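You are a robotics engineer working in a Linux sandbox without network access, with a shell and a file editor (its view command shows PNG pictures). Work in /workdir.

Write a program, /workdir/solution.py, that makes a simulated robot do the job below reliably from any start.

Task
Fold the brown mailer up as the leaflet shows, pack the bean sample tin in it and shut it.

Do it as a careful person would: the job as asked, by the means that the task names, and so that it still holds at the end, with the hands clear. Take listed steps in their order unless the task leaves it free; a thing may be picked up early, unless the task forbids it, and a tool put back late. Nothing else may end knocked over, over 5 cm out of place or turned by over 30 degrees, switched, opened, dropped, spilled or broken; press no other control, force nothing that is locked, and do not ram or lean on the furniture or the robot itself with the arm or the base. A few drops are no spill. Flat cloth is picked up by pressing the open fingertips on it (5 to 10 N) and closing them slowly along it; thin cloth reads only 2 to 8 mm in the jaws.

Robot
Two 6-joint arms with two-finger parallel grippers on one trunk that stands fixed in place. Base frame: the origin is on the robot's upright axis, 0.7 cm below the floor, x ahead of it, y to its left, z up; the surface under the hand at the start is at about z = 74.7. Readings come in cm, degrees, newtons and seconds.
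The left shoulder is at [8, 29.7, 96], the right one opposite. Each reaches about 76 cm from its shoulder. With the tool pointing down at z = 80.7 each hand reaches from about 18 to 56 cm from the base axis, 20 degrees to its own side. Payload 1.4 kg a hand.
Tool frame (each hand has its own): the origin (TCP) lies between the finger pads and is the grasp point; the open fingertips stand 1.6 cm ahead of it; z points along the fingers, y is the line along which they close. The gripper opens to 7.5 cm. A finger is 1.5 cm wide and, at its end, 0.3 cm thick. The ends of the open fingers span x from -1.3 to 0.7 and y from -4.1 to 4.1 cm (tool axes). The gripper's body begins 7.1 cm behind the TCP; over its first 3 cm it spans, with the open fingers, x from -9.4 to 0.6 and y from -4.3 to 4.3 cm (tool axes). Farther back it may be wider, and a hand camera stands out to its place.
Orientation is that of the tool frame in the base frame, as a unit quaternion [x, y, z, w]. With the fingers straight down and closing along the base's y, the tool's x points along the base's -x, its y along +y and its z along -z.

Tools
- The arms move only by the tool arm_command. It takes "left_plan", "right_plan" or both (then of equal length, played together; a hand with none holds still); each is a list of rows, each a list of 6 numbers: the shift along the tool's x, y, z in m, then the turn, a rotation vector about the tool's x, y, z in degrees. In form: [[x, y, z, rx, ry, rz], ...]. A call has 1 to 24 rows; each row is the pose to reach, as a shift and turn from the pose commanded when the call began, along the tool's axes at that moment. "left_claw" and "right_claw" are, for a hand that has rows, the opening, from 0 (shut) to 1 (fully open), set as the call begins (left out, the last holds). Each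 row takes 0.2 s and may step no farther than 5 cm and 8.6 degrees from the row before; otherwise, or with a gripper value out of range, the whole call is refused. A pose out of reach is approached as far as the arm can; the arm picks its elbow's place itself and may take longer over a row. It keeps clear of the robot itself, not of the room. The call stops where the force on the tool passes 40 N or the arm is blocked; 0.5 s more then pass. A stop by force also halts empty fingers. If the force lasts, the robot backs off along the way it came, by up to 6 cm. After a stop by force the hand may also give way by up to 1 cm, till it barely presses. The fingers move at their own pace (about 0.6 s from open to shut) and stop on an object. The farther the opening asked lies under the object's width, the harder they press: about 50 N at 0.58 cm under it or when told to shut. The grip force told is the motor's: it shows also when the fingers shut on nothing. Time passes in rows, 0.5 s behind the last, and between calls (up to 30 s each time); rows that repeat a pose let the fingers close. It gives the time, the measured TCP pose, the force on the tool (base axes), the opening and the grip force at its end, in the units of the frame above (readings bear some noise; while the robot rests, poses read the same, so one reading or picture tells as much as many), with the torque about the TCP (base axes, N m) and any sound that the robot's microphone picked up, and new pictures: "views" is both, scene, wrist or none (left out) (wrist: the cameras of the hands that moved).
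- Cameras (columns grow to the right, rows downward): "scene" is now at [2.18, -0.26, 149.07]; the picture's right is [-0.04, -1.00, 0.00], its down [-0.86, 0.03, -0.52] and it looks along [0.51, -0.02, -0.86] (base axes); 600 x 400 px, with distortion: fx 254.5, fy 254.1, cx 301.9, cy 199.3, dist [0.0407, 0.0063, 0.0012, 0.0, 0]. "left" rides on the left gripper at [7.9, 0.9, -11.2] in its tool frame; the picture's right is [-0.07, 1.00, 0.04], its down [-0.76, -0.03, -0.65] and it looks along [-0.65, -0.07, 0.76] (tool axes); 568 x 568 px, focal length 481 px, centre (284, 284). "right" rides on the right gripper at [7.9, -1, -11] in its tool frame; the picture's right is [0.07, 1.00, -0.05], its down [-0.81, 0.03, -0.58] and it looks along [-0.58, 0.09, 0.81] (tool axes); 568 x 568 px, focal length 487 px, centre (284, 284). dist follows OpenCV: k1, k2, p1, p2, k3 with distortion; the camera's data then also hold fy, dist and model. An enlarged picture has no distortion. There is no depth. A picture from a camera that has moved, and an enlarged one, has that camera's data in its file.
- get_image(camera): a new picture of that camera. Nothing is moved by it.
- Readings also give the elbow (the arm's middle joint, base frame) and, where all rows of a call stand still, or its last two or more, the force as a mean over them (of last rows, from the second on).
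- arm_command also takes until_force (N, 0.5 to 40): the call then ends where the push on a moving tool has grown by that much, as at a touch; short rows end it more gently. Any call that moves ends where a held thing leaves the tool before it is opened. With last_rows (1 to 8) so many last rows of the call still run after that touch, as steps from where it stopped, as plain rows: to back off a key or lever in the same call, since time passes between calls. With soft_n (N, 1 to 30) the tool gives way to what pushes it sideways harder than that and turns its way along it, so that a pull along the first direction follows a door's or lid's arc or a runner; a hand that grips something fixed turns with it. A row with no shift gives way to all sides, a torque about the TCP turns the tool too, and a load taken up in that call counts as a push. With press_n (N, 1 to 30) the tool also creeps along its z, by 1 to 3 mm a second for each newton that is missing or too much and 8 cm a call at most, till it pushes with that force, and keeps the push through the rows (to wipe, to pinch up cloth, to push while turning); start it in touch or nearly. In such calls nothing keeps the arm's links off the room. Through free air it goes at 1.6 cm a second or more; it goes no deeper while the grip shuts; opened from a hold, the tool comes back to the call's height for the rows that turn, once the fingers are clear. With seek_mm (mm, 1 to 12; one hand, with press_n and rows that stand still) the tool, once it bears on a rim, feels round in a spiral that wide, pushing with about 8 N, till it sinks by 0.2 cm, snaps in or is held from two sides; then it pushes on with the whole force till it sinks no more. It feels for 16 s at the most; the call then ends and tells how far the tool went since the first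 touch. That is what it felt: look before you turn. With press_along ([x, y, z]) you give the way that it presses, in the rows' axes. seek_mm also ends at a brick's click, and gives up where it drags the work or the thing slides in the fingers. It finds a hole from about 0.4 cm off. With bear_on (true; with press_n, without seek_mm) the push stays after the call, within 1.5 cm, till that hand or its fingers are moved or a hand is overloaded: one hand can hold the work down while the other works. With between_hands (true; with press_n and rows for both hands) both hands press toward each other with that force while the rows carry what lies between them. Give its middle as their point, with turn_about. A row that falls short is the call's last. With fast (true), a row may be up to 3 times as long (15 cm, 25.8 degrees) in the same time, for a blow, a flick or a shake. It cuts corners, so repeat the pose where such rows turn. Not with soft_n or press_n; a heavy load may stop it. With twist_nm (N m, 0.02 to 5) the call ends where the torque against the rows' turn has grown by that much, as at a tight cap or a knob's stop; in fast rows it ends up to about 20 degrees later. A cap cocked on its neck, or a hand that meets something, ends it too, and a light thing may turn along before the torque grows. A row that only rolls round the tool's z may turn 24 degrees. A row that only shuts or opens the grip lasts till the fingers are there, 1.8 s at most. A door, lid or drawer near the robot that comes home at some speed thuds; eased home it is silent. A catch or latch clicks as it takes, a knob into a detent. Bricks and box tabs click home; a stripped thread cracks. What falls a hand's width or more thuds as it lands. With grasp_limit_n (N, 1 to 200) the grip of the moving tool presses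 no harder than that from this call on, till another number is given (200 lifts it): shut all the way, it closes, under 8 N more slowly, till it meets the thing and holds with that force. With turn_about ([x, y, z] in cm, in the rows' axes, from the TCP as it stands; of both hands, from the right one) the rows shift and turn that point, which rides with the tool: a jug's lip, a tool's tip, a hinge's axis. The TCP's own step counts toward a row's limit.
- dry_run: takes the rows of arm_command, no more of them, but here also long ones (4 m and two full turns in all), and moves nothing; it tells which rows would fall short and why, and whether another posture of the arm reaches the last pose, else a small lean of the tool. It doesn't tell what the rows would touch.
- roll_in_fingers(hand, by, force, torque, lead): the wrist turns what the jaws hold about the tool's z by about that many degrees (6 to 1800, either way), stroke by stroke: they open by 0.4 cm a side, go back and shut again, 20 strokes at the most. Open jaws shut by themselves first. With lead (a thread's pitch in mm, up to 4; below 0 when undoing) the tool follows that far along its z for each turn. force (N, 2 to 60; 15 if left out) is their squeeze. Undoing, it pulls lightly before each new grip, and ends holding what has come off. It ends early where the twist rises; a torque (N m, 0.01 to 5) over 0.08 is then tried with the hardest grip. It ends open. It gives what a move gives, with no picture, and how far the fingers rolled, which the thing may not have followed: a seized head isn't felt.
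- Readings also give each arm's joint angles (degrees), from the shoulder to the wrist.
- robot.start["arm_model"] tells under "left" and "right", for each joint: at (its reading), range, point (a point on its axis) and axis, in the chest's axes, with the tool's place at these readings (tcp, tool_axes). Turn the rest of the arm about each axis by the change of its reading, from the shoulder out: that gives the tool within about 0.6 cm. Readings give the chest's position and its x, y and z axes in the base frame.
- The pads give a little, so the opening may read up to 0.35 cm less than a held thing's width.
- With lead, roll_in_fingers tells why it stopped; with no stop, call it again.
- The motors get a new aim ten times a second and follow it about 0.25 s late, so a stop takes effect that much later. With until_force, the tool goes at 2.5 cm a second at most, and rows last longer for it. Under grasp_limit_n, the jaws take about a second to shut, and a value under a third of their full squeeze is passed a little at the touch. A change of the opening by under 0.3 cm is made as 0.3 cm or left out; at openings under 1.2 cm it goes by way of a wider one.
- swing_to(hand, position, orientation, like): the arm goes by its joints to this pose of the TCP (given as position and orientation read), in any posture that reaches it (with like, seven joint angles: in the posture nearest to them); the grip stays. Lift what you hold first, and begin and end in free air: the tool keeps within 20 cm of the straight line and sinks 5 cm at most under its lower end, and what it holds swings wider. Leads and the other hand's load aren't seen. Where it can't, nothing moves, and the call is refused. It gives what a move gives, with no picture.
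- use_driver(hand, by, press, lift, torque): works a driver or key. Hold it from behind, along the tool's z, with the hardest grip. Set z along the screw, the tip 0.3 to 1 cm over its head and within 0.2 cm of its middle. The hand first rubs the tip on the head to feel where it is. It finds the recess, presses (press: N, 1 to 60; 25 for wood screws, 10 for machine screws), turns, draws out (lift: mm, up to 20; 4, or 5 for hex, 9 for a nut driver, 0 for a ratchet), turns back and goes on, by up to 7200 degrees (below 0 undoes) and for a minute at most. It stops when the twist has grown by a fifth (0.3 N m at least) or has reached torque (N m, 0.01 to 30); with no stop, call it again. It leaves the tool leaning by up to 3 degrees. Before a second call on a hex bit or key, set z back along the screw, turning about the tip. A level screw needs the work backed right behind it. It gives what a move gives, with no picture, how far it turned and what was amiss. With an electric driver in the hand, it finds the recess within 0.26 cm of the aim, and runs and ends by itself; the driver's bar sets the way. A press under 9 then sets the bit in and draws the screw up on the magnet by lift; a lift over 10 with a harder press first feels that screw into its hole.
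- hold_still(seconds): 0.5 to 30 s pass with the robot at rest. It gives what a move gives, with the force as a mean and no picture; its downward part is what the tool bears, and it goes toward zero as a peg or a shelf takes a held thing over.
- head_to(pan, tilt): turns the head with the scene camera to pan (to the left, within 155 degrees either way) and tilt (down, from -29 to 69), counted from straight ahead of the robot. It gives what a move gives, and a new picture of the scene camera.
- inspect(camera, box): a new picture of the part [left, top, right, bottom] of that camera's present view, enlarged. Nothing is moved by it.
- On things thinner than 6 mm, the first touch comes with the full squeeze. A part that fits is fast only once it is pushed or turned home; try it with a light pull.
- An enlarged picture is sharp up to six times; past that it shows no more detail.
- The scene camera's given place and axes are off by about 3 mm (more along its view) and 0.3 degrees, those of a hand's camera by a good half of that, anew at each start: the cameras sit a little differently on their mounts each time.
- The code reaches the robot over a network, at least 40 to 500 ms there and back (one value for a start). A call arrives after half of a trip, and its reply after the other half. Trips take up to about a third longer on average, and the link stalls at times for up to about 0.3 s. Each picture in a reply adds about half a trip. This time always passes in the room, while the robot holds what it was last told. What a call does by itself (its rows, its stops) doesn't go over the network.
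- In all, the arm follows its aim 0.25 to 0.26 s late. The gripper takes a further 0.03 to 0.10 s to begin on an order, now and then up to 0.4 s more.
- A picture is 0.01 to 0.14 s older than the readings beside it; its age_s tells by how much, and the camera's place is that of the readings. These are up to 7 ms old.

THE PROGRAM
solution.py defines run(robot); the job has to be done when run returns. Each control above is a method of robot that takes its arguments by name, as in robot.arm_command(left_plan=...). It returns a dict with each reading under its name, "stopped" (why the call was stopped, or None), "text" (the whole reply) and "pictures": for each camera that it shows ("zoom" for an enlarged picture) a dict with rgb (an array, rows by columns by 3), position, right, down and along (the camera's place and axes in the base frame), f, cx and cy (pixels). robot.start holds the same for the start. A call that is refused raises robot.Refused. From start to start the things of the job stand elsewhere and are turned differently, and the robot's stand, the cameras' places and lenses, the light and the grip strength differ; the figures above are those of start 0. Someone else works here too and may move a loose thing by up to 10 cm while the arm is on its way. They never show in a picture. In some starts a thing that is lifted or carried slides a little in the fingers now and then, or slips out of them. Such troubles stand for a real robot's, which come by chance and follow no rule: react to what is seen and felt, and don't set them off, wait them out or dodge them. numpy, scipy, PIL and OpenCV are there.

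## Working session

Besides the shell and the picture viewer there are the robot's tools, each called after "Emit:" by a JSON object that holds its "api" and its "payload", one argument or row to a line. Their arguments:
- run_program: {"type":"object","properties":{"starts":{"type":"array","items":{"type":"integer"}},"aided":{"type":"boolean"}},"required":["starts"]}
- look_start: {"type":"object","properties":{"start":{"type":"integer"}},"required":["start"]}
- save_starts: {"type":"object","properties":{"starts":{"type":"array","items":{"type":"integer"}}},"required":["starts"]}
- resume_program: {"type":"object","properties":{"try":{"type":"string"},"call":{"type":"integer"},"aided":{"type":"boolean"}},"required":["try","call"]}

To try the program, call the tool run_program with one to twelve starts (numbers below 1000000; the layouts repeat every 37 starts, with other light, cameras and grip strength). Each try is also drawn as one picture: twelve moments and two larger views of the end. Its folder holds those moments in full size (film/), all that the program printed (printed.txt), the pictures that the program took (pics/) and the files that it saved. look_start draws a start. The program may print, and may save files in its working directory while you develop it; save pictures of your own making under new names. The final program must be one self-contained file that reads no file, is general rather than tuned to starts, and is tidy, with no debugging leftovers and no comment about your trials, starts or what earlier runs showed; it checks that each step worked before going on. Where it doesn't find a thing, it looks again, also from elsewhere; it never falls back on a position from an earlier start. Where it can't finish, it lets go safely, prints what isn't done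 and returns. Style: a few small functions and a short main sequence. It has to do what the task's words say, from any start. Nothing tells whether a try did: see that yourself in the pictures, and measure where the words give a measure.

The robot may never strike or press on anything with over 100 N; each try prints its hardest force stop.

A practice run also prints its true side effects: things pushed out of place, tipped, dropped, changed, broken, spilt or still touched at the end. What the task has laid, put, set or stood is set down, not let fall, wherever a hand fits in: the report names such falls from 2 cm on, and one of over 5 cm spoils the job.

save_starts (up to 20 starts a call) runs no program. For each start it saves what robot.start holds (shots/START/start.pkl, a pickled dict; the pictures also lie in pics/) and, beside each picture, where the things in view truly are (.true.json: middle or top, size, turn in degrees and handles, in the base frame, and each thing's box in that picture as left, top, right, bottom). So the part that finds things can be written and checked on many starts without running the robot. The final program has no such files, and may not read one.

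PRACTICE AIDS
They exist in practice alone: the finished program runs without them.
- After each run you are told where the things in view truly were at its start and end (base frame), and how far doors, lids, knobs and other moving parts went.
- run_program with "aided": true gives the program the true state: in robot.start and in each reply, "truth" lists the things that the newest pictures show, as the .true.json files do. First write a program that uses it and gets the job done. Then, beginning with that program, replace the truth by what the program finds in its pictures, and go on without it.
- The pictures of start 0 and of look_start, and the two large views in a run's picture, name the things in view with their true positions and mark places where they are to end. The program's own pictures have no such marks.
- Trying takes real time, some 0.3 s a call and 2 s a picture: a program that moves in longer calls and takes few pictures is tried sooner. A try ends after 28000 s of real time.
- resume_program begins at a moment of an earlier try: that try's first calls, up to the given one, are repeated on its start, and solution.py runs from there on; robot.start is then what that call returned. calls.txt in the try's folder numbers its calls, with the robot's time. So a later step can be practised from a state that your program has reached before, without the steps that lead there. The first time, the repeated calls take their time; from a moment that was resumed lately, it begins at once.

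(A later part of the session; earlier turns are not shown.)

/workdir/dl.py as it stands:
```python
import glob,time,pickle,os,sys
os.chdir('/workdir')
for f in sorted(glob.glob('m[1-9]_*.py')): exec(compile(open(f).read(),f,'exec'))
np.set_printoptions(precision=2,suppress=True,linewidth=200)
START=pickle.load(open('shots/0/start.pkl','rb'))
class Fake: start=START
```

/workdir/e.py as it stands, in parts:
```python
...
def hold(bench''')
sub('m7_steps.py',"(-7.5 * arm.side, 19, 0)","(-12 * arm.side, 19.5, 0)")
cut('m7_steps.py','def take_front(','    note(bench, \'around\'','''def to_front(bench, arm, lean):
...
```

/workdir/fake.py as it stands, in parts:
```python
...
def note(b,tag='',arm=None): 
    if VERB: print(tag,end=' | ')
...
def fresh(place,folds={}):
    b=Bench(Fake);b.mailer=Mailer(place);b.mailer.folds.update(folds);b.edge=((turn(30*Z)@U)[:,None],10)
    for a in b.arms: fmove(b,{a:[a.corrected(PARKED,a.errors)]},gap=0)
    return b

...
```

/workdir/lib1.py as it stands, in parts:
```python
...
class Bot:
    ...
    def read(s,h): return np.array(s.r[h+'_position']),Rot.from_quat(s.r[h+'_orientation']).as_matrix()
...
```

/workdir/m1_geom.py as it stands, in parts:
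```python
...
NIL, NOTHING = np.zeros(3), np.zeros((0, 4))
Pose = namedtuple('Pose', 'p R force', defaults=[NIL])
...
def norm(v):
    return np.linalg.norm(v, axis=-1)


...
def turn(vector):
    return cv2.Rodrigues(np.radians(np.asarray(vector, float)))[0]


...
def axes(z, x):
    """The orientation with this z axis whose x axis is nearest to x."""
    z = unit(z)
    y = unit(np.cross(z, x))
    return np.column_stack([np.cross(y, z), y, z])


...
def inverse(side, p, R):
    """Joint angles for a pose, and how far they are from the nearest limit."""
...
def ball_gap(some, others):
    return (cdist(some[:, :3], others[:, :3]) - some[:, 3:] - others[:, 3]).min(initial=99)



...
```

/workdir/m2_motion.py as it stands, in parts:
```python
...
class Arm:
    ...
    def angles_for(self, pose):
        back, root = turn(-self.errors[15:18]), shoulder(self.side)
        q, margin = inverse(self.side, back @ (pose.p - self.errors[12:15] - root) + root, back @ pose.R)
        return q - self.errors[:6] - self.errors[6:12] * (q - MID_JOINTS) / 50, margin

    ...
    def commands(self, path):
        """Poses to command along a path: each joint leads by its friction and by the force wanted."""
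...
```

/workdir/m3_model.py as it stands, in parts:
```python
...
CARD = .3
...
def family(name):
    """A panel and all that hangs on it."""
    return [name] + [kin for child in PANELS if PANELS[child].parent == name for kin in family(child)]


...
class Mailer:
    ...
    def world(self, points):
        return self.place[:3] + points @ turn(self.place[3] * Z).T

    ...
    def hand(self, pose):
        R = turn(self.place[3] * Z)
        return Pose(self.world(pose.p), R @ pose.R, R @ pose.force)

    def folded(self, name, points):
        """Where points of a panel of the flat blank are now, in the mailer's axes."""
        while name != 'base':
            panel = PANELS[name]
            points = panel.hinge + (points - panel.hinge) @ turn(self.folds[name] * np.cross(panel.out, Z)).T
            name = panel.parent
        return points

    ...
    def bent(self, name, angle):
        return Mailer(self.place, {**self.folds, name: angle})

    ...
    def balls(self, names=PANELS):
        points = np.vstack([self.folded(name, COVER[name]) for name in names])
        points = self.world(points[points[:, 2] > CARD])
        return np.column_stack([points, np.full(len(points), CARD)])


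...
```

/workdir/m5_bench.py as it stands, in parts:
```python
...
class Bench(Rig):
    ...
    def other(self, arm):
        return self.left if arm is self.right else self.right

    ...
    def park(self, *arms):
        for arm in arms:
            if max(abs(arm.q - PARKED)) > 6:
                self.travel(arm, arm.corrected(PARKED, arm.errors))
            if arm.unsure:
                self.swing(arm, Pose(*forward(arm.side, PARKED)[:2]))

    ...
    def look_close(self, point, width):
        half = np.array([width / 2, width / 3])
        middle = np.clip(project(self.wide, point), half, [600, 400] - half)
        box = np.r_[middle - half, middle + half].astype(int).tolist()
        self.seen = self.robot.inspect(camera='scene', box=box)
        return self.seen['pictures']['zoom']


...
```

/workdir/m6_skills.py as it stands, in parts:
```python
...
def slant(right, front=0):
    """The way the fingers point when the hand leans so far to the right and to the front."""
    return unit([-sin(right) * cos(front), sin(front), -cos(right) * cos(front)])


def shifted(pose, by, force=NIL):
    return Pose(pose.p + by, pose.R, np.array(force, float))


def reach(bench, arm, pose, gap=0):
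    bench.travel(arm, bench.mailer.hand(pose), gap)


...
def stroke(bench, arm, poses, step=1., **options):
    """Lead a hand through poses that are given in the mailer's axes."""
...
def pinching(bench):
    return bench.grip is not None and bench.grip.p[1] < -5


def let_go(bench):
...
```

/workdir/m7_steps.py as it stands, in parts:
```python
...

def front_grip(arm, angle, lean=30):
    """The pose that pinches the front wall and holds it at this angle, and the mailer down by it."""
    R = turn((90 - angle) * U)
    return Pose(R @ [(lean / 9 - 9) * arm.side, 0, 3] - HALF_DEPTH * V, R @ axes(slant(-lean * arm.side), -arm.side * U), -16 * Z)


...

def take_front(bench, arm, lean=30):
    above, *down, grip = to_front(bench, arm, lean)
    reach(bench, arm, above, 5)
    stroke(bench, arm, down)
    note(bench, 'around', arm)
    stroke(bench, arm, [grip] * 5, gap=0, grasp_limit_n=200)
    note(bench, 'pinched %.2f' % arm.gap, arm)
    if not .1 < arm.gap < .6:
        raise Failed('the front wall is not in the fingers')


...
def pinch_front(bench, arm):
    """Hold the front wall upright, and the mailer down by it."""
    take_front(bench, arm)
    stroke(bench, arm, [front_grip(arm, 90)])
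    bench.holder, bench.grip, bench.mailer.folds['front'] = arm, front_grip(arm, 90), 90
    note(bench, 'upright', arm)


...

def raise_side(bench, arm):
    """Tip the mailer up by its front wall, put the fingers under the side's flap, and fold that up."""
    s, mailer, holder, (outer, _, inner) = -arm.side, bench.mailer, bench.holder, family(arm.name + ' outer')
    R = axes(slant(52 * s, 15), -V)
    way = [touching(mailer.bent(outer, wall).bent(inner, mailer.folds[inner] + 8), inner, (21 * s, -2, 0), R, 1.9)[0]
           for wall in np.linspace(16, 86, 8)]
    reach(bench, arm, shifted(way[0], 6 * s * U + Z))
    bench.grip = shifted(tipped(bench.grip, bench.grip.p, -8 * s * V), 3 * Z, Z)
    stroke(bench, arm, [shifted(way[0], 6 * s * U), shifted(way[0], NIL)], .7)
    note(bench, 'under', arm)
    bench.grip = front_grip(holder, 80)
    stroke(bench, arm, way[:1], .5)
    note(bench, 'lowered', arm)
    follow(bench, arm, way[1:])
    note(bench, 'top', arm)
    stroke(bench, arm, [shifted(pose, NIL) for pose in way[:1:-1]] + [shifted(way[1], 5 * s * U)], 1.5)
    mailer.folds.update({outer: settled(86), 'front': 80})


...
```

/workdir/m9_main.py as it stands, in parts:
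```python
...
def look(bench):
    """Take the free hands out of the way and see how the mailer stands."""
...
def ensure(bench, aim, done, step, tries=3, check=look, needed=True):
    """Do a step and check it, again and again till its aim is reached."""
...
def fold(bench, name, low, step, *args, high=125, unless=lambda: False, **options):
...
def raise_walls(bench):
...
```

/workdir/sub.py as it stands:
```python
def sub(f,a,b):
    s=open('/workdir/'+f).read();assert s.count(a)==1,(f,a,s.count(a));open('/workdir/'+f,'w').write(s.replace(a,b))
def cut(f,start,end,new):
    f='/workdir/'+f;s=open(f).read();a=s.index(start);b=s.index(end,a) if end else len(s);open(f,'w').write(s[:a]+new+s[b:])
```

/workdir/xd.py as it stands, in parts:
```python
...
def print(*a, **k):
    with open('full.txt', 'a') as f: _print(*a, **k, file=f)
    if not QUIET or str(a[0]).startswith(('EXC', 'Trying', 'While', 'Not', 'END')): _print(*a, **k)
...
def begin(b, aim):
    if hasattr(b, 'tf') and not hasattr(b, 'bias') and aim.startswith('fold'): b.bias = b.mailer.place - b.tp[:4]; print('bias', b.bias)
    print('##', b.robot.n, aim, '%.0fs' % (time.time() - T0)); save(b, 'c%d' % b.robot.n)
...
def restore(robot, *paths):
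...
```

```bash
cd /workdir && grep -l ' over ' runs/0*/full.txt runs/0*/printed.txt | tr '\n' ' '; W=150 ./ft 069 13 | grep -A14 ' up ' | head -40; grep -h -A9 ' up \|^up' runs/060_start3/printed.txt runs/054_start3/printed.txt | cut -c1-170 | head -30
```

```text
runs/061_start3/printed.txt runs/062_start3/printed.txt  >> the left forearm leant on something, up to 4 N
 >> the left forearm leant on something, up to 4 N
 short 1.64 >> the left forearm leant on something, up to 6 N
 short 1.60 >> the left forearm leant on something, up to 7 N
 short 1.50 >> the left forearm leant on something, up to 7 N
 569 top r tip [7.7 4.4 21.1] err [.2 1.6 -.1] m53 back=89 
 >> the left forearm leant on something, up to 7 N
 LOOK 13 moved [0 0 -.3] 
## 573 right inner 1530s
-1 2 4 5 7 8 9 11 13 16 20 23 26 29 33 37 40 46 55 595 pried Rinner=22 
 LOOK 14 moved [.1 .1 .7] 
## 598 right outer 1655s
 600 under r tip [23.1 -.9 .5] err [.4 -.1 .1] m36 front=77 
 602 top r tip [13.3 2 9.4] err [5.7 2 -2.1] m46 MOVED [1.5 1.9 0 6.6] back=85 Router=41 Rtop=13 Rinner=51 Rwing=6 
 LOOK 15 moved [1.4 1.8 6.1] Router=22 Rtop=1 Rinner=24 Rwing=2 
## 605 right outer 1738s
 607 under r tip [20.3 -.8 5.6] err [-.6 0 .4] m50 Rinner=29 
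 608 top r tip [13.7 2 9.2] err [6.6 1.9 -2.2] m57 MOVED [1.2 1.8 0 6.5] Router=53 Rtop=5 
 LOOK 16 moved [1.2 1.8 5.9] Router=26 Rtop=1 Rinner=24 
## 611 right outer 1821s
 613 under r tip [19.3 -1.4 6.1] err [-1.1 -.6 .2] m50 Router=30 
248 up r tip [11.7 -0.7  6.5] err [-0.3 -0.2  0.2] m31 Rtop=4 Rinner=30 Router=90 
250 25 r tip [10.6 -0.7  5.6] err [-0.6 -0.2 -0.2] m32 Rtop=25 Rinner=56 front=91 
252 55 r tip [10.6 -0.7  4.9] err [-0.4 -0.2 -0.3] m35 Rtop=51 
254 85 r tip [11.4 -1.2  3.7] err [ 0.1 -0.7 -1. ] m40 Rtop=82 Router=88 Rfront ear=90 Rinner=69 
CHECKPOINT half 254
256 down 2.28 r tip [ 9.9 -2.7  2.2] err [-0.3 -2.2 -2.3] m62 Rtop=94 
258 down 2.07 r tip [ 9.8 -2.5  2.2] err [-0.4 -2.   0.2] m60 Rinner=77 Rtop=87 
260 shut 1.63 r tip [10.1 -2.5  2.2] err [-0.4 -2.   0.2] m60 Rinner=94 Rtop=76 
262 shut 1.77 r tip [10.2 -2.2  1.2] err [-0.3 -1.7 -0.8] m60 Rinner=109 Rtop=70 
264 shut 0.85 r tip [10.5 -2.2  1.2] err [ 0.  -1.7 -0.8] m60 Rtop=72 
```

```bash
cd /workdir
cat > x7.py <<'EOF'
def main(robot):
    b=restore(robot,'069_start13/c180','069_start1/c202','069_start2/c160','069_start5/c188');L,R=b.arms
    raise_walls(b);arm=R;bench=b
    ensure(bench, 'hold the front wall upright', lambda: pinching(bench), lambda: pinch_front(bench, bench.other(arm)))
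    fold(bench, arm.name + ' back ear', 62, fold_ear, arm, 'back')
    fold(bench, arm.name + ' front ear', 62, fold_ear, arm, 'front')
    fold(bench, 'right outer', 32, raise_side, arm);begin(b,'roll')
EOF
./mk x7.py
```

```text
(no output)
```

Emit:
{"api": "resume_program", "payload": {
  "try": "069_start13",
  "call": 180,
  "aided": true
}}

```text
start 13: the program ran to its end; ended at 874 s after 160 calls; force stops 0; side effects: roast box front is still touched; picture: runs/071_start13/film.png
truly, at the start (base frame, cm): brown mailer middle [37.8, 7.5, 74.4], turned -59.0 degrees; bean sample tin middle [61.8, -21.2, 75.9], turned -91.0 degrees; brown mailer inside top [38.2, 7.7, 74.5], turned -59.0 degrees; brown mailer left outer wall middle [30.6, 19.5, 74.4], turned to 0.0 degrees (shut 90.0, open 0.0); brown mailer left front ear middle [22.6, 14.1, 74.4], turned to -0.0 degrees (shut 90.0, open 0.0); brown mailer left wall top middle [28.8, 22.5, 74.4], turned to 0.0 degrees (shut 90.0, open 0.0); brown mailer front wall middle [29.4, 2.5, 74.4], turned to 0.0 degrees (shut 90.0, open 0.0); brown mailer left inner wall middle [27.0, 25.4, 74.4], turned to 0.0 degrees (shut 90.0, open 0.0); brown mailer left back ear middle [39.1, 24.0, 74.4], turned to 0.0 degrees (shut 90.0, open 0.0); brown mailer back wall middle [46.2, 12.6, 74.4], turned to -0.0 degrees (shut 90.0, open 0.0); brown mailer right outer wall middle [45.1, -4.5, 74.4], turned to 0.0 degrees (shut 90.0, open 0.0); brown mailer left lid wing middle [48.4, 28.0, 74.4], turned to 0.0 degrees (shut 90.0, open 0.0); brown mailer right front ear middle [36.5, -9.0, 74.4], turned to -0.0 degrees (shut 90.0, open 0.0); brown mailer lid middle [54.5, 17.5, 74.4], turned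 to -0.0 degrees (shut 90.0, open 0.0); brown mailer right back ear middle [53.1, 1.0, 74.4], turned to 0.0 degrees (shut 90.0, open 0.0); brown mailer right wall top middle [46.9, -7.5, 74.4], turned to 0.0 degrees (shut 90.0, open 0.0)
truly, at the end (base frame, cm): brown mailer middle [39.8, 1.6, 74.4], turned -87.0 degrees; bean sample tin middle [49.9, -32.1, 75.9], turned -92.0 degrees; brown mailer inside top [40.2, 1.6, 74.5], turned -87.0 degrees; brown mailer left front ear middle [33.9, 14.1, 77.6], turned to 37.7 degrees (shut 90.0, open 0.0); brown mailer front wall middle [32.8, 1.2, 77.5], turned to 82.3 degrees (shut 90.0, open 0.0); brown mailer left outer wall middle [39.0, 15.6, 74.4], turned to 0.8 degrees (shut 90.0, open 0.0); brown mailer left wall top middle [38.9, 19.0, 74.5], turned to 1.3 degrees (shut 90.0, open 0.0); brown mailer left inner wall middle [38.7, 22.5, 74.7], turned to 1.1 degrees (shut 90.0, open 0.0); brown mailer back wall middle [48.1, 2.0, 77.1], turned to 58.3 degrees (shut 90.0, open 0.0); brown mailer left back ear middle [47.4, 15.5, 76.9], turned to -1.4 degrees (shut 90.0, open 0.0); brown mailer right front ear middle [36.3, -9.5, 77.8], turned to 83.3 degrees (shut 90.0, open 0.0); brown mailer right outer wall middle [40.6, -11.8, 76.2], turned to 35.0 degrees (shut 90.0, open 0.0); brown mailer right back ear middle [46.1, -9.0, 78.5], turned to 80.9 degrees (shut 90.0, open 0.0); brown mailer left lid wing middle [52.6, 14.4, 85.4], turned to 0.2 degrees (shut 90.0, open 0.0); brown mailer lid middle [53.1, 2.3, 85.3], turned to 0.3 degrees (shut 90.0, open 0.0); brown mailer right wall top middle [40.7, -14.7, 78.2], turned to 1.3 degrees (shut 90.0, open 0.0)
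truly, parts that move: brown mailer left outer wall turns from 90 (shut) to 0 (open) degrees: 0 at the start, -0.4 to 3.5 on the way, 0.8 at the end; brown mailer left front ear turns from 90 (shut) to 0 (open) degrees: -0 at the start, -0 to 68.8 on the way, 37.7 at the end; brown mailer left wall top turns from 90 (shut) to 0 (open) degrees: 0 at the start, 0 to 2.7 on the way, 1.3 at the end; brown mailer front wall turns from 90 (shut) to 0 (open) degrees: 0 at the start, 0 to 90.5 on the way, 82.3 at the end; brown mailer left inner wall turns from 90 (shut) to 0 (open) degrees: 0 at the start, 0 to 1.1 on the way, 1.1 at the end; brown mailer left back ear turns from 90 (shut) to 0 (open) degrees: 0 at the start, -3.8 to 0.2 on the way, -1.4 at the end; brown mailer back wall turns from 90 (shut) to 0 (open) degrees: -0 at the start, -0 to 87.2 on the way, 58.3 at the end; brown mailer right outer wall turns from 90 (shut) to 0 (open) degrees: 0 at the start, 0 to 74.8 on the way, 35 at the end
END 851s
```

```bash
cd /workdir && T=1 W=150 ./ft 071 13
```

```text
from 069_start13/c180 .03449489742783362
## 180 left front ear 240s
 hold [2 -2] [-.3 .2 -1] [0 -1 -.2] -24 1.0
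-1 4 7 10 13 16 19 22 26 29 33 35 37 40 44 50 56 203 pried LfrontE=28 
 LOOK 0 moved [0 0 .3] 
## 209 front 321s
 hold [0 0] [-.3 -.2 -1] [0 -1 .2] -24 1.0
 214 under l tip [-10.5 -11.4 -0] err [-.9 -.1 -0] m34 LfrontE=56 
 215 ~ x[0 0 .2] l tip [-10.2 -11.3 0] err [-.6 0 -.2] m33 front=3 
 216 ~ x[0 0 .4] l tip [-10 -11.3 .6] err [-.4 0 -.2] m32 MOVED [.1 -.3 0 1] front=10 LfrontE=60 
 217 ~ x[0 .2 .8] l tip [-10 -11.3 .9] err [-.4 -.2 -.5] m31 MOVED [.1 -.3 0 1] front=14 LfrontE=61 
 218 ~ x[0 .5 1.5] l tip [-10.1 -11.3 1.3] err [-.5 -.3 -.7] m30 MOVED [.1 -.3 0 1] front=18 LfrontE=62 
 219 ~ x[0 .8 2.1] l tip [-10.1 -11 2] err [-.5 -.4 -.6] m30 MOVED [.1 -.3 0 1] front=27 LfrontE=64 
 220 ~ x[0 .9 2.2] l tip [-10.1 -10.4 3] err [-.5 -.1 -.1] m29 MOVED [.1 -.3 0 1] front=44 LfrontE=67 
 221 ~ x[0 1.1 2.3] l tip [-10.1 -9.9 3.5] err [-.5 -.1 -.1] m28 MOVED [.1 -.3 0 1] front=53 LfrontE=68 
 222 ~ x[0 1 2.4] l tip [-10.1 -9.2 3.9] err [-.5 .1 -.1] m28 MOVED [.1 -.3 0 1] front=65 LfrontE=69 
 223 ~ x[0 .8 2.4] l tip [-10.1 -9.1 4] err [-.5 .2 -.1] m28 MOVED [.1 -.3 0 1] front=67 LfrontE=69 
 223 lifted l tip [-10.1 -9.1 4] err [-.5 .2 -.1] m28 MOVED [.1 -.3 0 1] front=67 LfrontE=69 
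 LOOK 1 moved [.1 -.3 1] front=31 LfrontE=38 
## 229 back 389s
 hold [6 10] [-.7 -.2 -.7] [.7 -.2 -.7] -18 .2
 236 around l tip [-6.5 -9.7 1.6] err [.1 0 -.1] m22 
 237 pinched .21 l tip [-6.2 -8.1 2.9] err [.4 0 .3] m24 front=59 
 238 ~ x[-.2 0 -0] l tip [-6.3 -7.5 5.6] err [.2 0 0] m31 MOVED [.2 -.1 1.2 .3] tilt 10 front=56 back=10 
 239 ~ x[-.4 .2 .1] l tip [-6.4 -6.6 8.1] err [.2 -.2 -.2] m40 MOVED [.5 -.1 2.4 .4] tilt 21 front=53 back=21 
 240 ~ x[-.5 .3 -0] l tip [-6.5 -4.8 10.9] err [.1 -.2 .2] m52 MOVED [1.2 0 3.8 .4] tilt 35 front=45 back=34 
 241 ~ x[-.5 .5 -.2] l tip [-6.6 -2.7 13.1] err [0 -.2 .2] m47 MOVED [2.2 .1 4.9 .3] tilt 47 front=40 back=46 
 242 ~ x[-.4 .7 -.4] l tip [-6.7 -.1 14.8] err [-.1 -.3 .2] m34 MOVED [3.3 .2 5.7 -0] tilt 59 front=35 back=58 
 243 ~ x[-.2 .8 -.8] l tip [-6.8 3 16] err [-.2 0 .4] m19 MOVED [4.7 .3 6.4 -.1] tilt 72 front=28 back=72 
 244 ~ x[0 .4 -1.2] l tip [-6.7 6.5 16.6] err [-.2 .4 .4] m0 MOVED [6.1 .4 6.7 -.4] tilt 84 front=22 back=83 
 244 top l tip [-6.7 6.5 16.6] err [-.2 .4 .4] m0 MOVED [6.1 .4 6.7 -.4] tilt 84 front=22 back=83 
 LOOK 2 moved [.2 0 -.9] front=40 back=32 
## 256 back 500s
 plan lid [3.9 2.2 2.1 1.9 .9 .5 .4 .4 .3 .3] [(75, 15, -60), (60, 0, -40), (45, 0, -40)]
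 hold [-16.5 0] [.7 .2 -.7] [-.2 -.9 -.4] -26 1.0
 263 ~ x[0 0 .2] r tip [12 18.3 5.7] err [0 0 -.3] m18 back=36 
 264 ~ x[.1 .2 0] r tip [11.9 16.3 9] err [-.1 -.2 .2] m18 MOVED [0 0 .5 -.2] tilt 3 back=47 Rwing=4 Louter=3 
 265 ~ x[.2 .6 0] r tip [11.9 13.7 11] err [-.1 -.4 0] m18 MOVED [0 0 .6 -.3] tilt 3 back=59 Rwing=7 Louter=3 
 266 ~ x[.3 .8 -.1] r tip [11.8 10.1 12.7] err [-.2 -.3 .1] m20 MOVED [-.1 0 1.3 -.2] tilt 6 back=72 lid=3 Rwing=9 Louter=4 Ltop=3 LbackE=-3 
 267 ~ x[.1 .9 .2] r tip [12.2 7.1 12.7] err [.2 0 -.4] m30 MOVED [-.1 0 1 -.2] tilt 5 back=87 lid=4 Rwing=9 Louter=3 LbackE=-4 
 268 ~ x[-.1 1 .4] r tip [12.2 4 12.5] err [.2 -.2 -.2] m36 back=87 lid=5 Rwing=7 
 269 ~ x[-.2 1.2 .6] r tip [12.1 1.2 11.7] err [.1 -.2 -.2] m42 back=87 lid=5 Rwing=6 
 270 ~ x[-.2 1.3 .7] r tip [12 -1.2 10.3] err [0 -.1 -.1] m43 back=87 lid=5 Rwing=5 
 271 ~ x[-.3 1 .7] r tip [12.1 -2.8 8.5] err [.1 .4 0] m43 back=87 lid=7 Rwing=6 
 272 ~ x[-.3 .7 .6] r tip [12 -2.8 8.5] err [0 .4 .1] m43 back=87 lid=7 Rwing=6 
 272 top r tip [12 -2.8 8.5] err [0 .4 .1] m43 back=87 lid=7 Rwing=6 
 LOOK 3 moved [-.1 -.1 -.1] back=71 lid=1 Rwing=2 
## 279 hold the front wall upright 567s
 283 around l tip [-5.7 -8.9 2.1] err [0 0 -0] m18 
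 284 pinched .21 l tip [-4.9 -7.5 3.5] err [.8 .6 .9] m19 MOVED [.8 -.5 .2 .7] tilt 2 front=56 back=67 
 285 upright l tip [-4.9 -6.3 3.4] err [.8 .4 .4] m45 MOVED [.7 -.5 0 .9] front=89 
 LOOK 4 moved [.7 -.5 .9] 
## 286 right back ear 589s
 plan right back ear [3.5 1.9 1.2 .7 .5 .5 .4 .3 .2 .2 .1 .1 .7] [(45, 0, -20), (45, 15, -20), (45, 30, -20)]
 290 ~ x[-.1 .1 .2] r tip [14.4 9.6 1.3] err [.1 -.1 -.2] m21 
 291 ~ x[0 .6 .1] r tip [14.5 7.7 2.1] err [-.2 -.6 0] m27 back=70 RbackE=12 
 292 ~ x[.2 .9 .2] r tip [14.3 6.7 2.6] err [-.2 -.3 -.1] m34 back=74 RbackE=20 
 293 ~ x[.3 .9 .1] r tip [13.9 5.8 3.2] err [-.1 -.1 .1] m40 back=74 RbackE=36 
 294 ~ x[.6 1.2 -.1] r tip [13.2 4.9 3.7] err [-.3 -.3 .3] m44 back=74 RbackE=54 
 295 ~ x[.7 1 -.3] r tip [12.6 4.7 3.9] err [-.1 .2 .2] m45 back=74 RbackE=64 
 296 ~ x[.7 .6 -.4] r tip [11.7 4.5 4] err [0 .4 .1] m45 back=74 RbackE=77 
 297 ~ x[.7 .6 -.4] r tip [10.6 3.9 4] err [0 0 0] m42 back=70 RbackE=95 
 298 ~ x[.6 .2 -.5] r tip [9.7 4.5 4] err [.1 .5 .1] m42 RbackE=108 
 299 ~ x[.6 -.1 -.6] r tip [8.6 4.7 3.8] err [0 .3 0] m43 back=64 RbackE=122 
 300 ~ x[.4 -.3 -.4] r tip [8 5.2 3.4] err [.2 .3 -.1] m45 back=63 RbackE=133 
 301 ~ x[.3 -1.1 -.8] r tip [7.3 6.4 3.7] err [.1 .9 .5] m39 back=58 RbackE=148 
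 302 ~ x[.3 -1.1 -.7] r tip [7.2 5.5 3.1] err [0 0 -.2] m39 back=58 RbackE=144 
 302 top r tip [7.2 5.5 3.1] err [0 0 -.2] m39 back=58 RbackE=144 
 LOOK 5 moved [0 0 -.2] RbackE=81 
## 305 right front ear 676s
 plan right front ear [.5 .9 .6 .6 .3 .2 .3 .4 .4 .4 .6 .7 .8] [(15, 30, -100), (45, 30, -120), (30, 0, -80)]
 309 ~ x[-.2 .2 .1] r tip [14.7 -7.8 3] err [.2 -.2 -.1] m15 
 310 ~ x[0 -.4 -.5] r tip [14.4 -6 3.7] err [-.2 .6 .6] m17 RfrontE=15 
 311 ~ x[.1 -.8 -.8] r tip [14.3 -5.2 3.5] err [-.2 .5 .4] m19 RfrontE=27 
 312 ~ x[.2 0 -.3] r tip [13.8 -5.4 2.5] err [-.1 -.9 -.6] m18 RfrontE=28 
 313 ~ x[.3 -.4 -.6] r tip [13.2 -3.3 3.4] err [-.1 .4 .3] m20 RfrontE=57 
 314 ~ x[.4 -.5 -.7] r tip [12.5 -3.1 3.2] err [-.1 .1 .1] m21 RfrontE=68 
 315 ~ x[.6 -.4 -.8] r tip [11.5 -2.9 3.2] err [-.3 -.1 .1] m39 RfrontE=84 
 316 ~ x[.7 .2 -.6] r tip [10.8 -3.3 2.9] err [0 -.7 -.2] m40 RfrontE=94 
 317 ~ x[.9 .2 -.6] r tip [9.5 -2.6 3.2] err [-.2 .1 .1] m44 RfrontE=111 
 318 ~ x[1.1 .4 -.7] r tip [8.8 -3.1 3.2] err [-.2 -.2 .1] m59 RfrontE=122 
 319 ~ x[1.1 .8 -.6] r tip [8.2 -3.7 3] err [0 -.4 -.1] m51 RfrontE=134 
 320 ~ x[.8 .7 -.4] r tip [7.7 -4.1 2.8] err [.3 0 -.2] m30 RfrontE=145 
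 321 ~ x[.7 .8 -.3] r tip [7.5 -4.2 3] err [.1 -.1 -.1] m30 RfrontE=147 
 321 top r tip [7.5 -4.2 3] err [.1 -.1 -.1] m30 RfrontE=147 
 LOOK 6 moved [0 0 0] RfrontE=83 
## 326 right outer 775s
 328 under r tip [21.3 -2.1 1.5] err [0 -.1 .1] m34 MOVED [.5 -.1 2.4 -.4] tilt 10 front=81 Louter=3 
 329 lowered r tip [21.4 -1.9 1.5] err [.1 .1 .1] m34 MOVED [-1 1.4 0 0] Router=8 Rtop=4 Rinner=4 
 330 ~ x[0 -.1 -.2] r tip [20.7 -1.9 3.9] err [0 .1 .2] m34 MOVED [-1 1.4 0 0] Router=15 Rtop=9 Rinner=8 
 331 ~ x[0 -.2 -.5] r tip [19.5 -1.9 6.1] err [0 .1 .4] m35 MOVED [-1 1.4 0 0] Router=25 Rtop=9 Rinner=8 
 332 ~ x[.1 -.2 -.7] r tip [18 -2 7.5] err [-.1 0 .2] m35 MOVED [-1 1.4 0 0] Router=35 Rtop=9 Rinner=8 
 333 ~ x[.2 0 -.8] r tip [16.5 -2.2 8.6] err [-.1 -.2 .1] m36 MOVED [-1 1.4 0 0] Router=44 Rtop=9 Rinner=8 
 334 ~ x[.3 .2 -.7] r tip [14.9 -2.2 9.4] err [-.1 -.2 -.1] m37 MOVED [-1 1.4 0 0] Router=54 Rtop=8 Rinner=7 
 335 ~ x[.3 .4 -.6] r tip [13.2 -2.3 9.9] err [0 -.3 -.1] m38 MOVED [-1 1.4 0 0] Router=65 Rtop=8 Rinner=7 
 336 ~ x[.2 .5 -.3] r tip [11.5 -2.1 10.1] err [.1 -.1 -.2] m39 MOVED [-1 1.4 0 .1] Router=75 Rtop=7 RfrontE=87 
 336 top r tip [11.5 -2.1 10.1] err [.1 -.1 -.2] m39 MOVED [-1 1.4 0 .1] Router=75 Rtop=7 RfrontE=87 
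 LOOK 7 moved [-1 1.4 .1] Router=35 Rtop=1 RfrontE=83 
## 339 roll 851s
```

```bash
cd /workdir && cut -c1-70 runs/070_start13/printed.txt | head -40
```

```text
start 49.1
dwell 0 top 93.3 93.3 rest 51.4 51.4
dwell 0 top 93.3 93.3 rest 52.6 52.6
dwell 0 top 93.3 93.3 rest 53.2 53.2
dwell 5 top 93.3 93.3 rest 54.0 54.0
dwell 30 top 93.3 93.4 rest 54.1 54.1
dwell 30 top 93.4 93.4 rest 54.2 54.2
dwell 0 top 93.5 93.5 rest 54.2 54.2
54.2 54.2 54.2 
f 0 73.3 [-0.1 -0.8 -0.3] lag [-0.8  1.1 -1.3  0.8 -0.7 -1.5]
f 1 74.0 [-0.3 -0.7 -0.2] lag [-0.8 -1.6 -1.3 -3.8  2.1 -1.4]
f 2 74.4 [-0.3 -0.7 -0.2] lag [-0.7 -0.5 -0.7 -4.   2.4 -1. ]
f 3 77.9 [-0.3 -0.3 -0.2] lag [-0.8 -0.6 -0.8 -4.9  2.4 -1.2]
f 4 85.5 [-0.3  0.6 -0.1] lag [-0.6 -0.7 -1.2 -4.4  2.2 -1.5]
f 5 88.8 [-0.3  1.  -0.1] lag [-0.8 -0.9 -1.4 -5.   2.1 -1.5]
f 6 92.5 [-0.3  1.5 -0. ] lag [-0.8 -1.  -1.6 -5.3  2.3 -1.6]
f 8 93.4 [-0.4  1.6 -0. ] lag [-1.1 -1.3 -2.2 -8.   4.1 -2.1]
f 6 93.4 [-0.2  1.5  0. ] lag [-0.7 -0.7 -1.3 -2.9  1.  -1.5]
f 4 93.3 [-0.1  1.5  0. ] lag [-0.4 -0.4 -0.8 -0.8 -0.2 -1. ]
f 2 86.7 [ 0.   0.7 -0. ] lag [-0.2 -0.2 -0.2  0.3 -0.1 -0.4]
f 0 76.1 [ 0.  -0.6 -0.1] lag [-0.1  0.1  0.2  0.8 -0.1  0.2]rest 54.2
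down to 38.8 rest 43.0
down to 30.9 rest 43.0
down to 19.8 rest 35.4
down to 8.4 rest 24.1
END 914s
```

View /workdir/runs/071_start13/film.png

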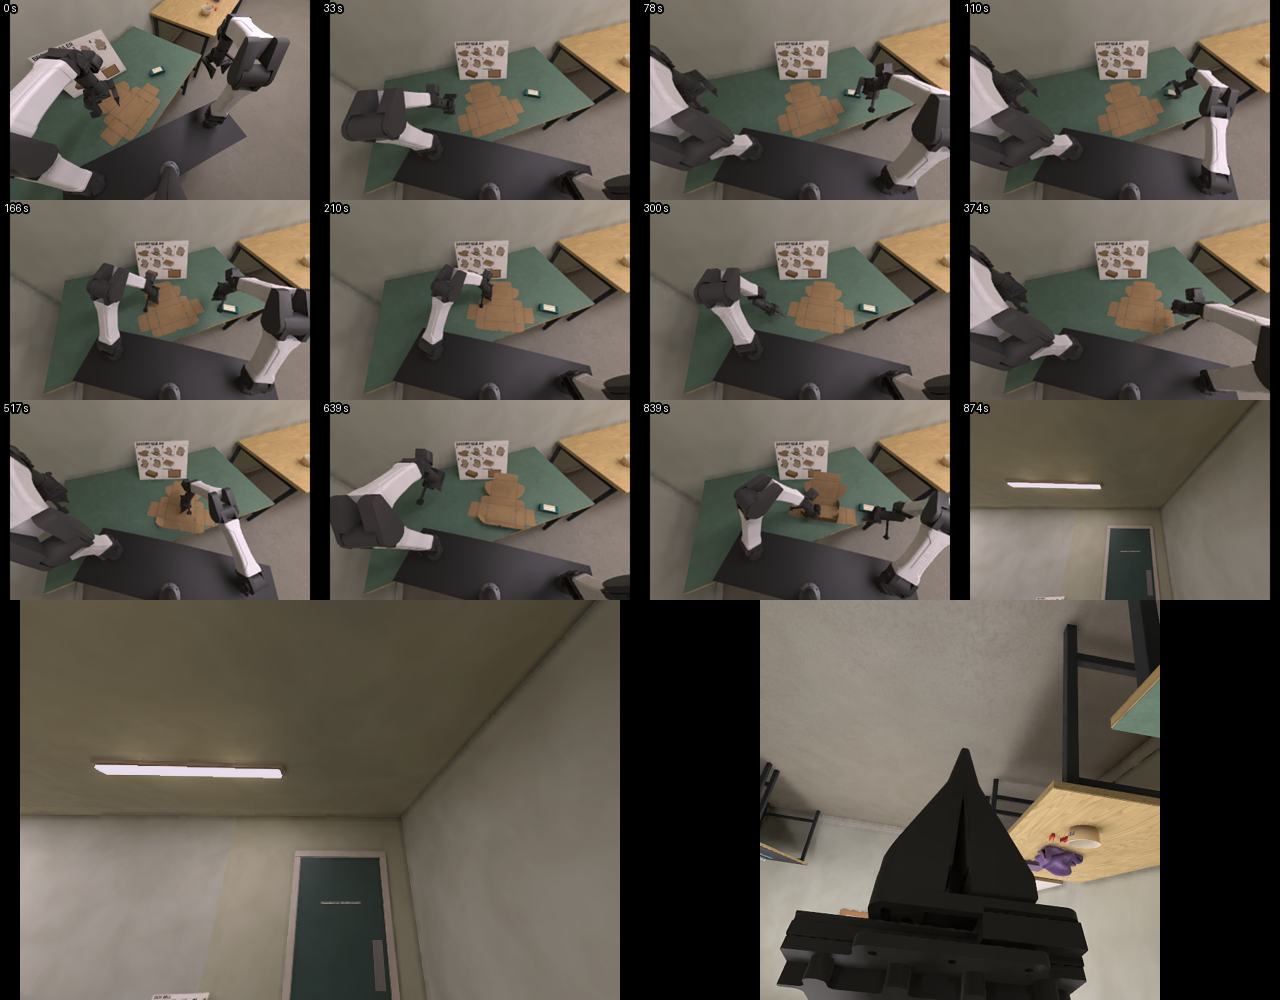

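```bash
cd /workdir && for r in 04[5-9] 05[0-4]; do for f in runs/${r}_start3/printed.txt; do grep -q 'Rtop' $f && echo "# $f" && grep 'Rtop\|click' $f | sed 's/r tip \[[^]]*\] err \[[^]]*\] m[0-9]*//; s/  */ /g' | cut -c1-110 | tail -12; done; done
```

```text
# runs/045_start3/printed.txt
250 under Rinner=29 Rtop=2 front=63 
253 top Rinner=74 Rtop=10 Router=62 Rback ear=77 Rfront ear=74 
255 raised Rinner=37 Rtop=0 Router=22 Rfront ear=73 Rback ear=70 
269 62 Rtop=-4 Rinner=26 Router=74 Rback ear=84 
275 105 Rtop=0 Router=72 Rinner=40 
283 shut 3.77 Rtop=-1 
285 off MOVED [-1.2 -0.6 0.6 -5.7] tilt 3 Rtop=-3 Rinner=16 Router=87 Louter=3 
# runs/046_start3/printed.txt
249 under Rinner=28 Rtop=3 front=63 
252 top Rinner=39 Rtop=8 Rfront ear=89 Router=89 Rback ear=89 
254 raised Rinner=24 Rtop=1 Router=44 Rfront ear=73 Rback ear=70 
267 55 Rtop=11 Rinner=44 Router=90 Rfront ear=90 front=92 Rback ear=91 back=76 
269 62 Rtop=13 Rinner=49 
275 105 Rtop=12 Rinner=91 
277 120 Rinner=110 Rtop=10 
279 135 Rinner=113 Rtop=13 
281 150 Rtop=20 
283 shut 2.72 Rtop=24 Rinner=117 
285 off Rinner=83 Rtop=12 Router=66 Rback ear=84 
# runs/047_start3/printed.txt
269 75 Rtop=14 Rinner=58 Router=90 Rfront ear=90 front=92 Rback ear=91 back=76 
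# runs/048_start3/printed.txt
266 10 Rinner=41 Rtop=9 Router=90 Rfront ear=90 front=91 Rback ear=91 back=76 
268 30 Rinner=43 Rtop=14 
270 50 Rtop=18 
272 70 Rtop=26 
274 88 Rinner=40 Rtop=34 
276 shut 0.00 Rtop=55 Rinner=35 Rback ear=97 
# runs/049_start3/printed.txt
265 up Rtop=4 Rinner=28 Router=90 Rfront ear=90 Rback ear=90 back=76 
267 10 Rtop=10 Rinner=42 front=91 
269 30 Rtop=14 Rinner=64 
271 50 Rtop=12 Router=88 Rinner=106 Rback ear=89 
275 88 Rtop=14 
277 shut 1.90 Rtop=30 Rinner=116 back=79 
279 down 2.72 Rtop=35 
281 shut 0.82 Rinner=124 Rtop=56 back=82 
283 off Rinner=72 Rfront ear=88 Rtop=27 Router=51 Rback ear=81 
# runs/050_start3/printed.txt
265 up Rtop=3 Rinner=27 Router=90 Rfront ear=90 Rback ear=90 back=76 
267 10 Rtop=10 Rinner=40 front=90 
269 30 Rtop=14 Rinner=51 
273 70 Rtop=12 Rinner=107 Rback ear=89 
277 shut 2.07 Rtop=25 Rinner=115 back=78 
279 down 2.89 Rtop=29 
281 shut 1.56 Rinner=122 Rtop=49 back=81 
283 off Rinner=76 Rtop=25 Rfront ear=88 Router=55 Rback ear=82 
# runs/051_start3/printed.txt
265 up Rtop=3 Rinner=27 Router=90 Rfront ear=90 Rback ear=90 back=76 
267 10 Rtop=11 Rinner=41 front=90 
269 30 Rtop=14 Rinner=50 
271 50 Rtop=21 Router=88 Rinner=94 Rback ear=89 
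273 70 Rtop=19 Rinner=101 
277 shut 1.22 Rtop=17 Rinner=118 
279 down 2.07 Rtop=26 Rinner=116 
281 shut 1.70 Rtop=34 Rinner=119 
283 off Rinner=81 Rtop=17 Router=60 Rback ear=83 
# runs/052_start3/printed.txt
265 up Rtop=3 Rinner=26 Router=90 Rfront ear=90 Rback ear=90 back=76 
267 25 Rtop=32 Rinner=48 front=90 Rback ear=93 
269 55 Rtop=49 Rback ear=96 
271 85 Rtop=47 Rinner=60 
273 down 2.35 Rtop=34 Rinner=99 Rback ear=92 
277 shut 1.60 Rtop=35 Rinner=116 
279 shut 1.94 Rtop=46 
281 shut 0.82 Rinner=123 Rtop=56 
283 off Rinner=75 Rfront ear=88 Rtop=30 Router=57 Rback ear=83 
# runs/054_start3/printed.txt
242 top Rinner=41 Rtop=7 Router=89 
244 raised Rinner=26 Rtop=1 Router=44 
248 up Rtop=4 Rinner=30 Router=90 
250 25 Rtop=25 Rinner=56 front=91 
252 55 Rtop=51 
254 85 Rtop=82 Router=88 Rfront ear=90 Rinner=69 
256 down 2.28 Rtop=94 
258 down 2.07 Rinner=77 Rtop=87 
260 shut 1.63 Rinner=94 Rtop=76 
262 shut 1.77 Rinner=109 Rtop=70 
264 shut 0.85 Rtop=72 
266 off Rtop=74 Rinner=105 
```

```bash
cd /workdir
cat > t4.py <<'EOF'
exec(open('/workdir/fake.py').read())
for y in (13,2,-6):
    b=fresh((41,y,74.2,-90));m=b.mailer;a=b.left
    m.folds.update(front=92,back=94)
    T=m.balls(family('lid'))
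    for lean,front,yaw in product((33,40),(0,12),(0,-10,-20)):
        R=turn(yaw*Z)@turn(front*U)@axes(slant(-lean),U);p=np.array([-11.5,0,4.8])-R@[-3.4,0,-2.8]
        g=m.hand(Pose(p,R,-18*Z));c=a.commands([g])[0]
        print(y,lean,front,yaw,a.angles_for(g)[0].round(),inverse(1,*c[:2])[0].round(),round(ball_gap(a.balls(g,1),T),1),round(norm(c.p-g.p)))
EOF
python3 t4.py | sed 's/\. */ /g' | awk 'NR%2==1'
```

```text
13 33 0 0 [ -6 38 112 34 57 83 ] [ -6 42 115 32 72 83 ] 0 7 8
13 33 0 -20 [-5 45 98 52 60 61 ] [ -5 49 100 43 74 61 ] -0 3 7
13 33 12 -10 [ -7 36 117 27 55 70 ] [ -7 40 119 25 71 68 ] 1 3 8
13 40 0 0 [ -9 40 111 36 51 79 ] [ -9 45 113 32 67 79 ] 0 7 8
13 40 0 -20 [-7 49 94 57 55 57 ] [-7 54 95 47 69 57 ] -0 0 8
13 40 12 -10 [ -9 40 113 32 49 65 ] [ -9 44 115 28 65 63 ] 1 4 8
2 33 0 0 [ 12 36 115 21 58 104 ] [ 12 41 118 25 73 104 ] 0 7 10
2 33 0 -20 [ 11 44 100 41 57 80 ] [ 11 49 102 38 72 80 ] -0 3 8
2 33 12 -10 [ 11 34 120 13 57 92 ] [ 11 39 123 18 72 90 ] 1 3 10
2 40 0 0 [  9 38 116 18 51 102 ] [  9 43 119 22 67 102 ] 0 7 10
2 40 0 -20 [ 9 47 98 44 51 76 ] [  9 52 100 39 67 76 ] -0 0 9
2 40 12 -10 [  9 37 119 13 50 89 ] [  9 42 122 17 66 87 ] 1 4 10
-6 33 0 0 [ 23 39 111 16 60 117 ] [ 23 45 114 24 74 117 ] 0 1 12
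-6 33 0 -20 [22 46 95 37 57 93 ] [22 52 98 38 72 93 ] -0 3 10
-6 33 12 -10 [ 24 37 116 7 61 105 ] [ 24 43 119 16 74 104 ] 0 8 12
-6 40 0 0 [ 21 40 114 10 53 117 ] [ 21 45 117 18 68 117 ] 0 7 12
-6 40 0 -20 [20 48 95 36 50 90 ] [20 54 98 36 67 90 ] -0 0 10
-6 40 12 -10 [ 21 39 116 4 53 104 ] [ 21 45 120 13 68 103 ] 1 4 12
```

```bash
cd /workdir && python3 - <<'EOF'
from sub import *
sub('m7_steps.py','def front_grip(arm, angle, lean=30):','def front_grip(arm, angle, lean=20):')
sub('m7_steps.py','def take_front(bench, arm, lean=30):','def take_front(bench, arm, lean=20):')
sub('m7_steps.py','def raise_side(bench, arm):','''def hold_ears(bench):
    """Lay the fingers' slanted edges in the notch between the left ears, and so hold both long walls upright."""
    arm, mailer, R = bench.left, bench.mailer, turn(-10 * Z) @ axes(slant(-36, 12), U)
    angles = np.linspace(mailer.folds['back'], 94, 5)
    way = [Pose(mailer.bent('back', angle).folded('left back ear', np.array([-15.6, 11.7, CARD / 2])) - .9 * V - R @ [-3.4, 0, -2.8],
                R, -push * (Z + V / 3)) for angle, push in zip(angles, (4, 6, 8, 10, 13))]
    reach(bench, arm, shifted(way[0], 3 * Z - 2 * V - 2 * U))
    stroke(bench, arm, [shifted(way[0], .5 * Z)])
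    for pose in way:
        stroke(bench, arm, [pose], .5)
        note(bench, 'notch', arm)
    grip = shifted(way[-1], NIL, -19 * Z)
    stroke(bench, arm, [grip])
    note(bench, 'held', arm)
    let_go(bench)
    bench.holder, bench.grip = arm, grip
    mailer.folds.update(front=90, back=92)
    note(bench, 'alone', arm)


def raise_side(bench, arm):''')
EOF
cat > x7.py <<'EOF'
def main(robot):
    b=restore(robot,'071_start13/c339');L,R=b.arms;arm=L;bench=b
    front_grip.__defaults__=(30,);let_go(b);front_grip.__defaults__=(20,);look(b)
    ensure(bench, 'hold the front wall upright', lambda: pinching(bench), lambda: pinch_front(bench, bench.other(arm)))
    fold(bench, arm.name + ' back ear', 62, fold_ear, arm, 'back')
    fold(bench, arm.name + ' front ear', 62, fold_ear, arm, 'front')
    begin(b,'notch');hold_ears(b);b.park(R);b.look_close(b.mailer.world(-8*U+5*Z),120);b.robot.get_image(camera='left');begin(b,'roll')
EOF
./mk x7.py
```

```text
(no output)
```

Emit:
{"api": "resume_program", "payload": {
  "try": "071_start13",
  "call": 339,
  "aided": true
}}

```text
start 13: the program ran to its end; ended at 1036 s after 67 calls; force stops 0; side effects: roast box left back ear is still touched; picture: runs/072_start13/film.png
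truly, at the start (base frame, cm): brown mailer middle [37.8, 7.5, 74.4], turned -59.0 degrees; bean sample tin middle [61.8, -21.2, 75.9], turned -91.0 degrees; brown mailer inside top [38.2, 7.7, 74.5], turned -59.0 degrees; brown mailer left outer wall middle [30.6, 19.5, 74.4], turned to 0.0 degrees (shut 90.0, open 0.0); brown mailer left front ear middle [22.6, 14.1, 74.4], turned to -0.0 degrees (shut 90.0, open 0.0); brown mailer left wall top middle [28.8, 22.5, 74.4], turned to 0.0 degrees (shut 90.0, open 0.0); brown mailer front wall middle [29.4, 2.5, 74.4], turned to 0.0 degrees (shut 90.0, open 0.0); brown mailer left inner wall middle [27.0, 25.4, 74.4], turned to 0.0 degrees (shut 90.0, open 0.0); brown mailer left back ear middle [39.1, 24.0, 74.4], turned to 0.0 degrees (shut 90.0, open 0.0); brown mailer back wall middle [46.2, 12.6, 74.4], turned to -0.0 degrees (shut 90.0, open 0.0); brown mailer right outer wall middle [45.1, -4.5, 74.4], turned to 0.0 degrees (shut 90.0, open 0.0); brown mailer left lid wing middle [48.4, 28.0, 74.4], turned to 0.0 degrees (shut 90.0, open 0.0); brown mailer right front ear middle [36.5, -9.0, 74.4], turned to -0.0 degrees (shut 90.0, open 0.0); brown mailer lid middle [54.5, 17.5, 74.4], turned to -0.0 degrees (shut 90.0, open 0.0); brown mailer right back ear middle [53.1, 1.0, 74.4], turned to 0.0 degrees (shut 90.0, open 0.0); brown mailer right wall top middle [46.9, -7.5, 74.4], turned to 0.0 degrees (shut 90.0, open 0.0)
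truly, at the end (base frame, cm): brown mailer middle [40.1, 1.7, 74.4], turned -89.0 degrees; brown mailer inside top [40.5, 1.7, 74.6], turned -89.0 degrees; brown mailer left back ear middle [43.5, 13.4, 77.3], turned to 69.6 degrees (shut 90.0, open 0.0); brown mailer left front ear middle [33.7, 12.5, 78.6], turned to 82.2 degrees (shut 90.0, open 0.0); brown mailer left outer wall middle [39.7, 15.7, 74.4], turned to 0.3 degrees (shut 90.0, open 0.0); brown mailer left wall top middle [39.6, 19.2, 74.4], turned to 1.1 degrees (shut 90.0, open 0.0); brown mailer left lid wing middle [46.0, 14.0, 87.3], turned to 0.2 degrees (shut 90.0, open 0.0); brown mailer back wall middle [46.6, 1.9, 77.6], turned to 92.1 degrees (shut 90.0, open 0.0); brown mailer left inner wall middle [39.5, 22.6, 74.5], turned to 1.1 degrees (shut 90.0, open 0.0); brown mailer front wall middle [31.5, 1.5, 76.9], turned to 52.4 degrees (shut 90.0, open 0.0); brown mailer lid middle [46.3, 1.9, 87.2], turned to -0.3 degrees (shut 90.0, open 0.0); brown mailer tuck flap middle [46.0, 2.0, 96.5], turned to -0.0 degrees (shut 90.0, open 0.0); brown mailer right back ear middle [43.9, -9.1, 77.4], turned to 80.7 degrees (shut 90.0, open 0.0); brown mailer right front ear middle [34.2, -9.3, 78.7], turned to 83.3 degrees (shut 90.0, open 0.0); brown mailer right outer wall middle [40.4, -12.3, 74.5], turned to -0.3 degrees (shut 90.0, open 0.0); brown mailer right lid wing middle [46.5, -10.1, 87.4], turned to 1.3 degrees (shut 90.0, open 0.0)
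truly, parts that move: brown mailer left outer wall turns from 90 (shut) to 0 (open) degrees: 0 at the start, -0.4 to 3.5 on the way, 0.3 at the end; brown mailer left front ear turns from 90 (shut) to 0 (open) degrees: -0 at the start, -0 to 142.8 on the way, 82.2 at the end; brown mailer left wall top turns from 90 (shut) to 0 (open) degrees: 0 at the start, 0 to 2.7 on the way, 1.1 at the end; brown mailer front wall turns from 90 (shut) to 0 (open) degrees: 0 at the start, 0 to 90.5 on the way, 52.4 at the end; brown mailer left inner wall turns from 90 (shut) to 0 (open) degrees: 0 at the start, 0 to 1.1 on the way, 1.1 at the end; brown mailer left back ear turns from 90 (shut) to 0 (open) degrees: 0 at the start, -3.8 to 149.7 on the way, 69.6 at the end; brown mailer back wall turns from 90 (shut) to 0 (open) degrees: -0 at the start, -0 to 92.1 on the way, 92.1 at the end; brown mailer right outer wall turns from 90 (shut) to 0 (open) degrees: 0 at the start, -0.3 to 74.8 on the way, -0.3 at the end
END 863s
```

```bash
cd /workdir && W=150 ./ft 072 13; ls runs/072_start13/pics | tail -6
```

```text
from 071_start13/c339 .146406368723423
 LOOK 0 moved [-.3 -.1 -1.6] front=51 
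## 345 hold the front wall upright 585s
 349 around r tip [6.9 -8.2 2.6] err [.1 .1 .1] m33 
 350 pinched .21 r tip [6.3 -7.2 3.2] err [-.5 .5 .4] m34 MOVED [.4 .3 .1 -.4] tilt 1 front=66 Louter=0 
 351 upright r tip [6.3 -6.2 3] err [-.4 .4 0] m55 MOVED [.5 .2 0 -.4] front=89 Router=32 
 LOOK 1 moved [.5 .2 -.4] 
## 352 left back ear 609s
 plan left back ear [6.8 5 3 1.8 .9 .5 .4 .4 .3 .2 .2 .1 1] [(45, 0, 20), (45, 15, 20), (30, 30, 20)]
 369 top l tip [-7.3 6.1 3.2] err [-.2 0 -.2] m44 Router=27 LbackE=150 
 LOOK 2 moved [0 0 0] LbackE=82 
## 372 left front ear 701s
 plan left front ear [1 .6 .3 .1 .1 .1 .2 .3 .7 .5 .8] [(60, 15, 80), (60, 15, 80), (45, 0, 80)]
 385 top l tip [-7.6 -4.3 3.1] err [-.2 -.2 -.1] m36 LfrontE=143 
 LOOK 3 moved [0 0 0] LfrontE=83 
## 389 notch 791s
 393 notch l tip [-7.1 1.8 5.9] err [-.2 -1.8 -.9] m25 back=70 
 394 notch l tip [-7.9 -.2 4.1] err [-1 -2.7 -2.4] m25 back=90 RbackE=86 LbackE=73 
 395 notch l tip [-8.1 -.3 3.9] err [-1.2 -1.8 -2.1] m24 
 396 notch l tip [-8 -.3 3.8] err [-1.1 -.9 -1.5] m24 RbackE=82 
 397 notch l tip [-7.9 -.5 3.6] err [-1 -.1 -.9] m23 
 398 held l tip [-8 -.4 3.7] err [-1.1 -.1 -.8] m23 
 401 alone l tip [-8.3 -.5 3.3] err [-1.4 -.2 -1.3] m23 front=52 Router=0 LbackE=70 
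## 405 roll 863s
459_zoom.json
459_zoom.png
460_left.json
460_left.png
461_scene.json
461_scene.png
```

```bash
cd /workdir && cat mont.py | head -5; python3 mont.py /tmp/m.png 2 0.8 1.4 runs/072_start13/pics/459_zoom.png runs/072_start13/pics/460_left.png
```

```text
import sys, numpy as np
from PIL import Image, ImageDraw
def mont(files,out,cols=3,scale=1.0,gain=1.0):
    ims=[Image.open(f).convert('RGB') for f in files]
    ims=[i.resize((int(i.width*scale),int(i.height*scale)),Image.LANCZOS) for i in ims]
```

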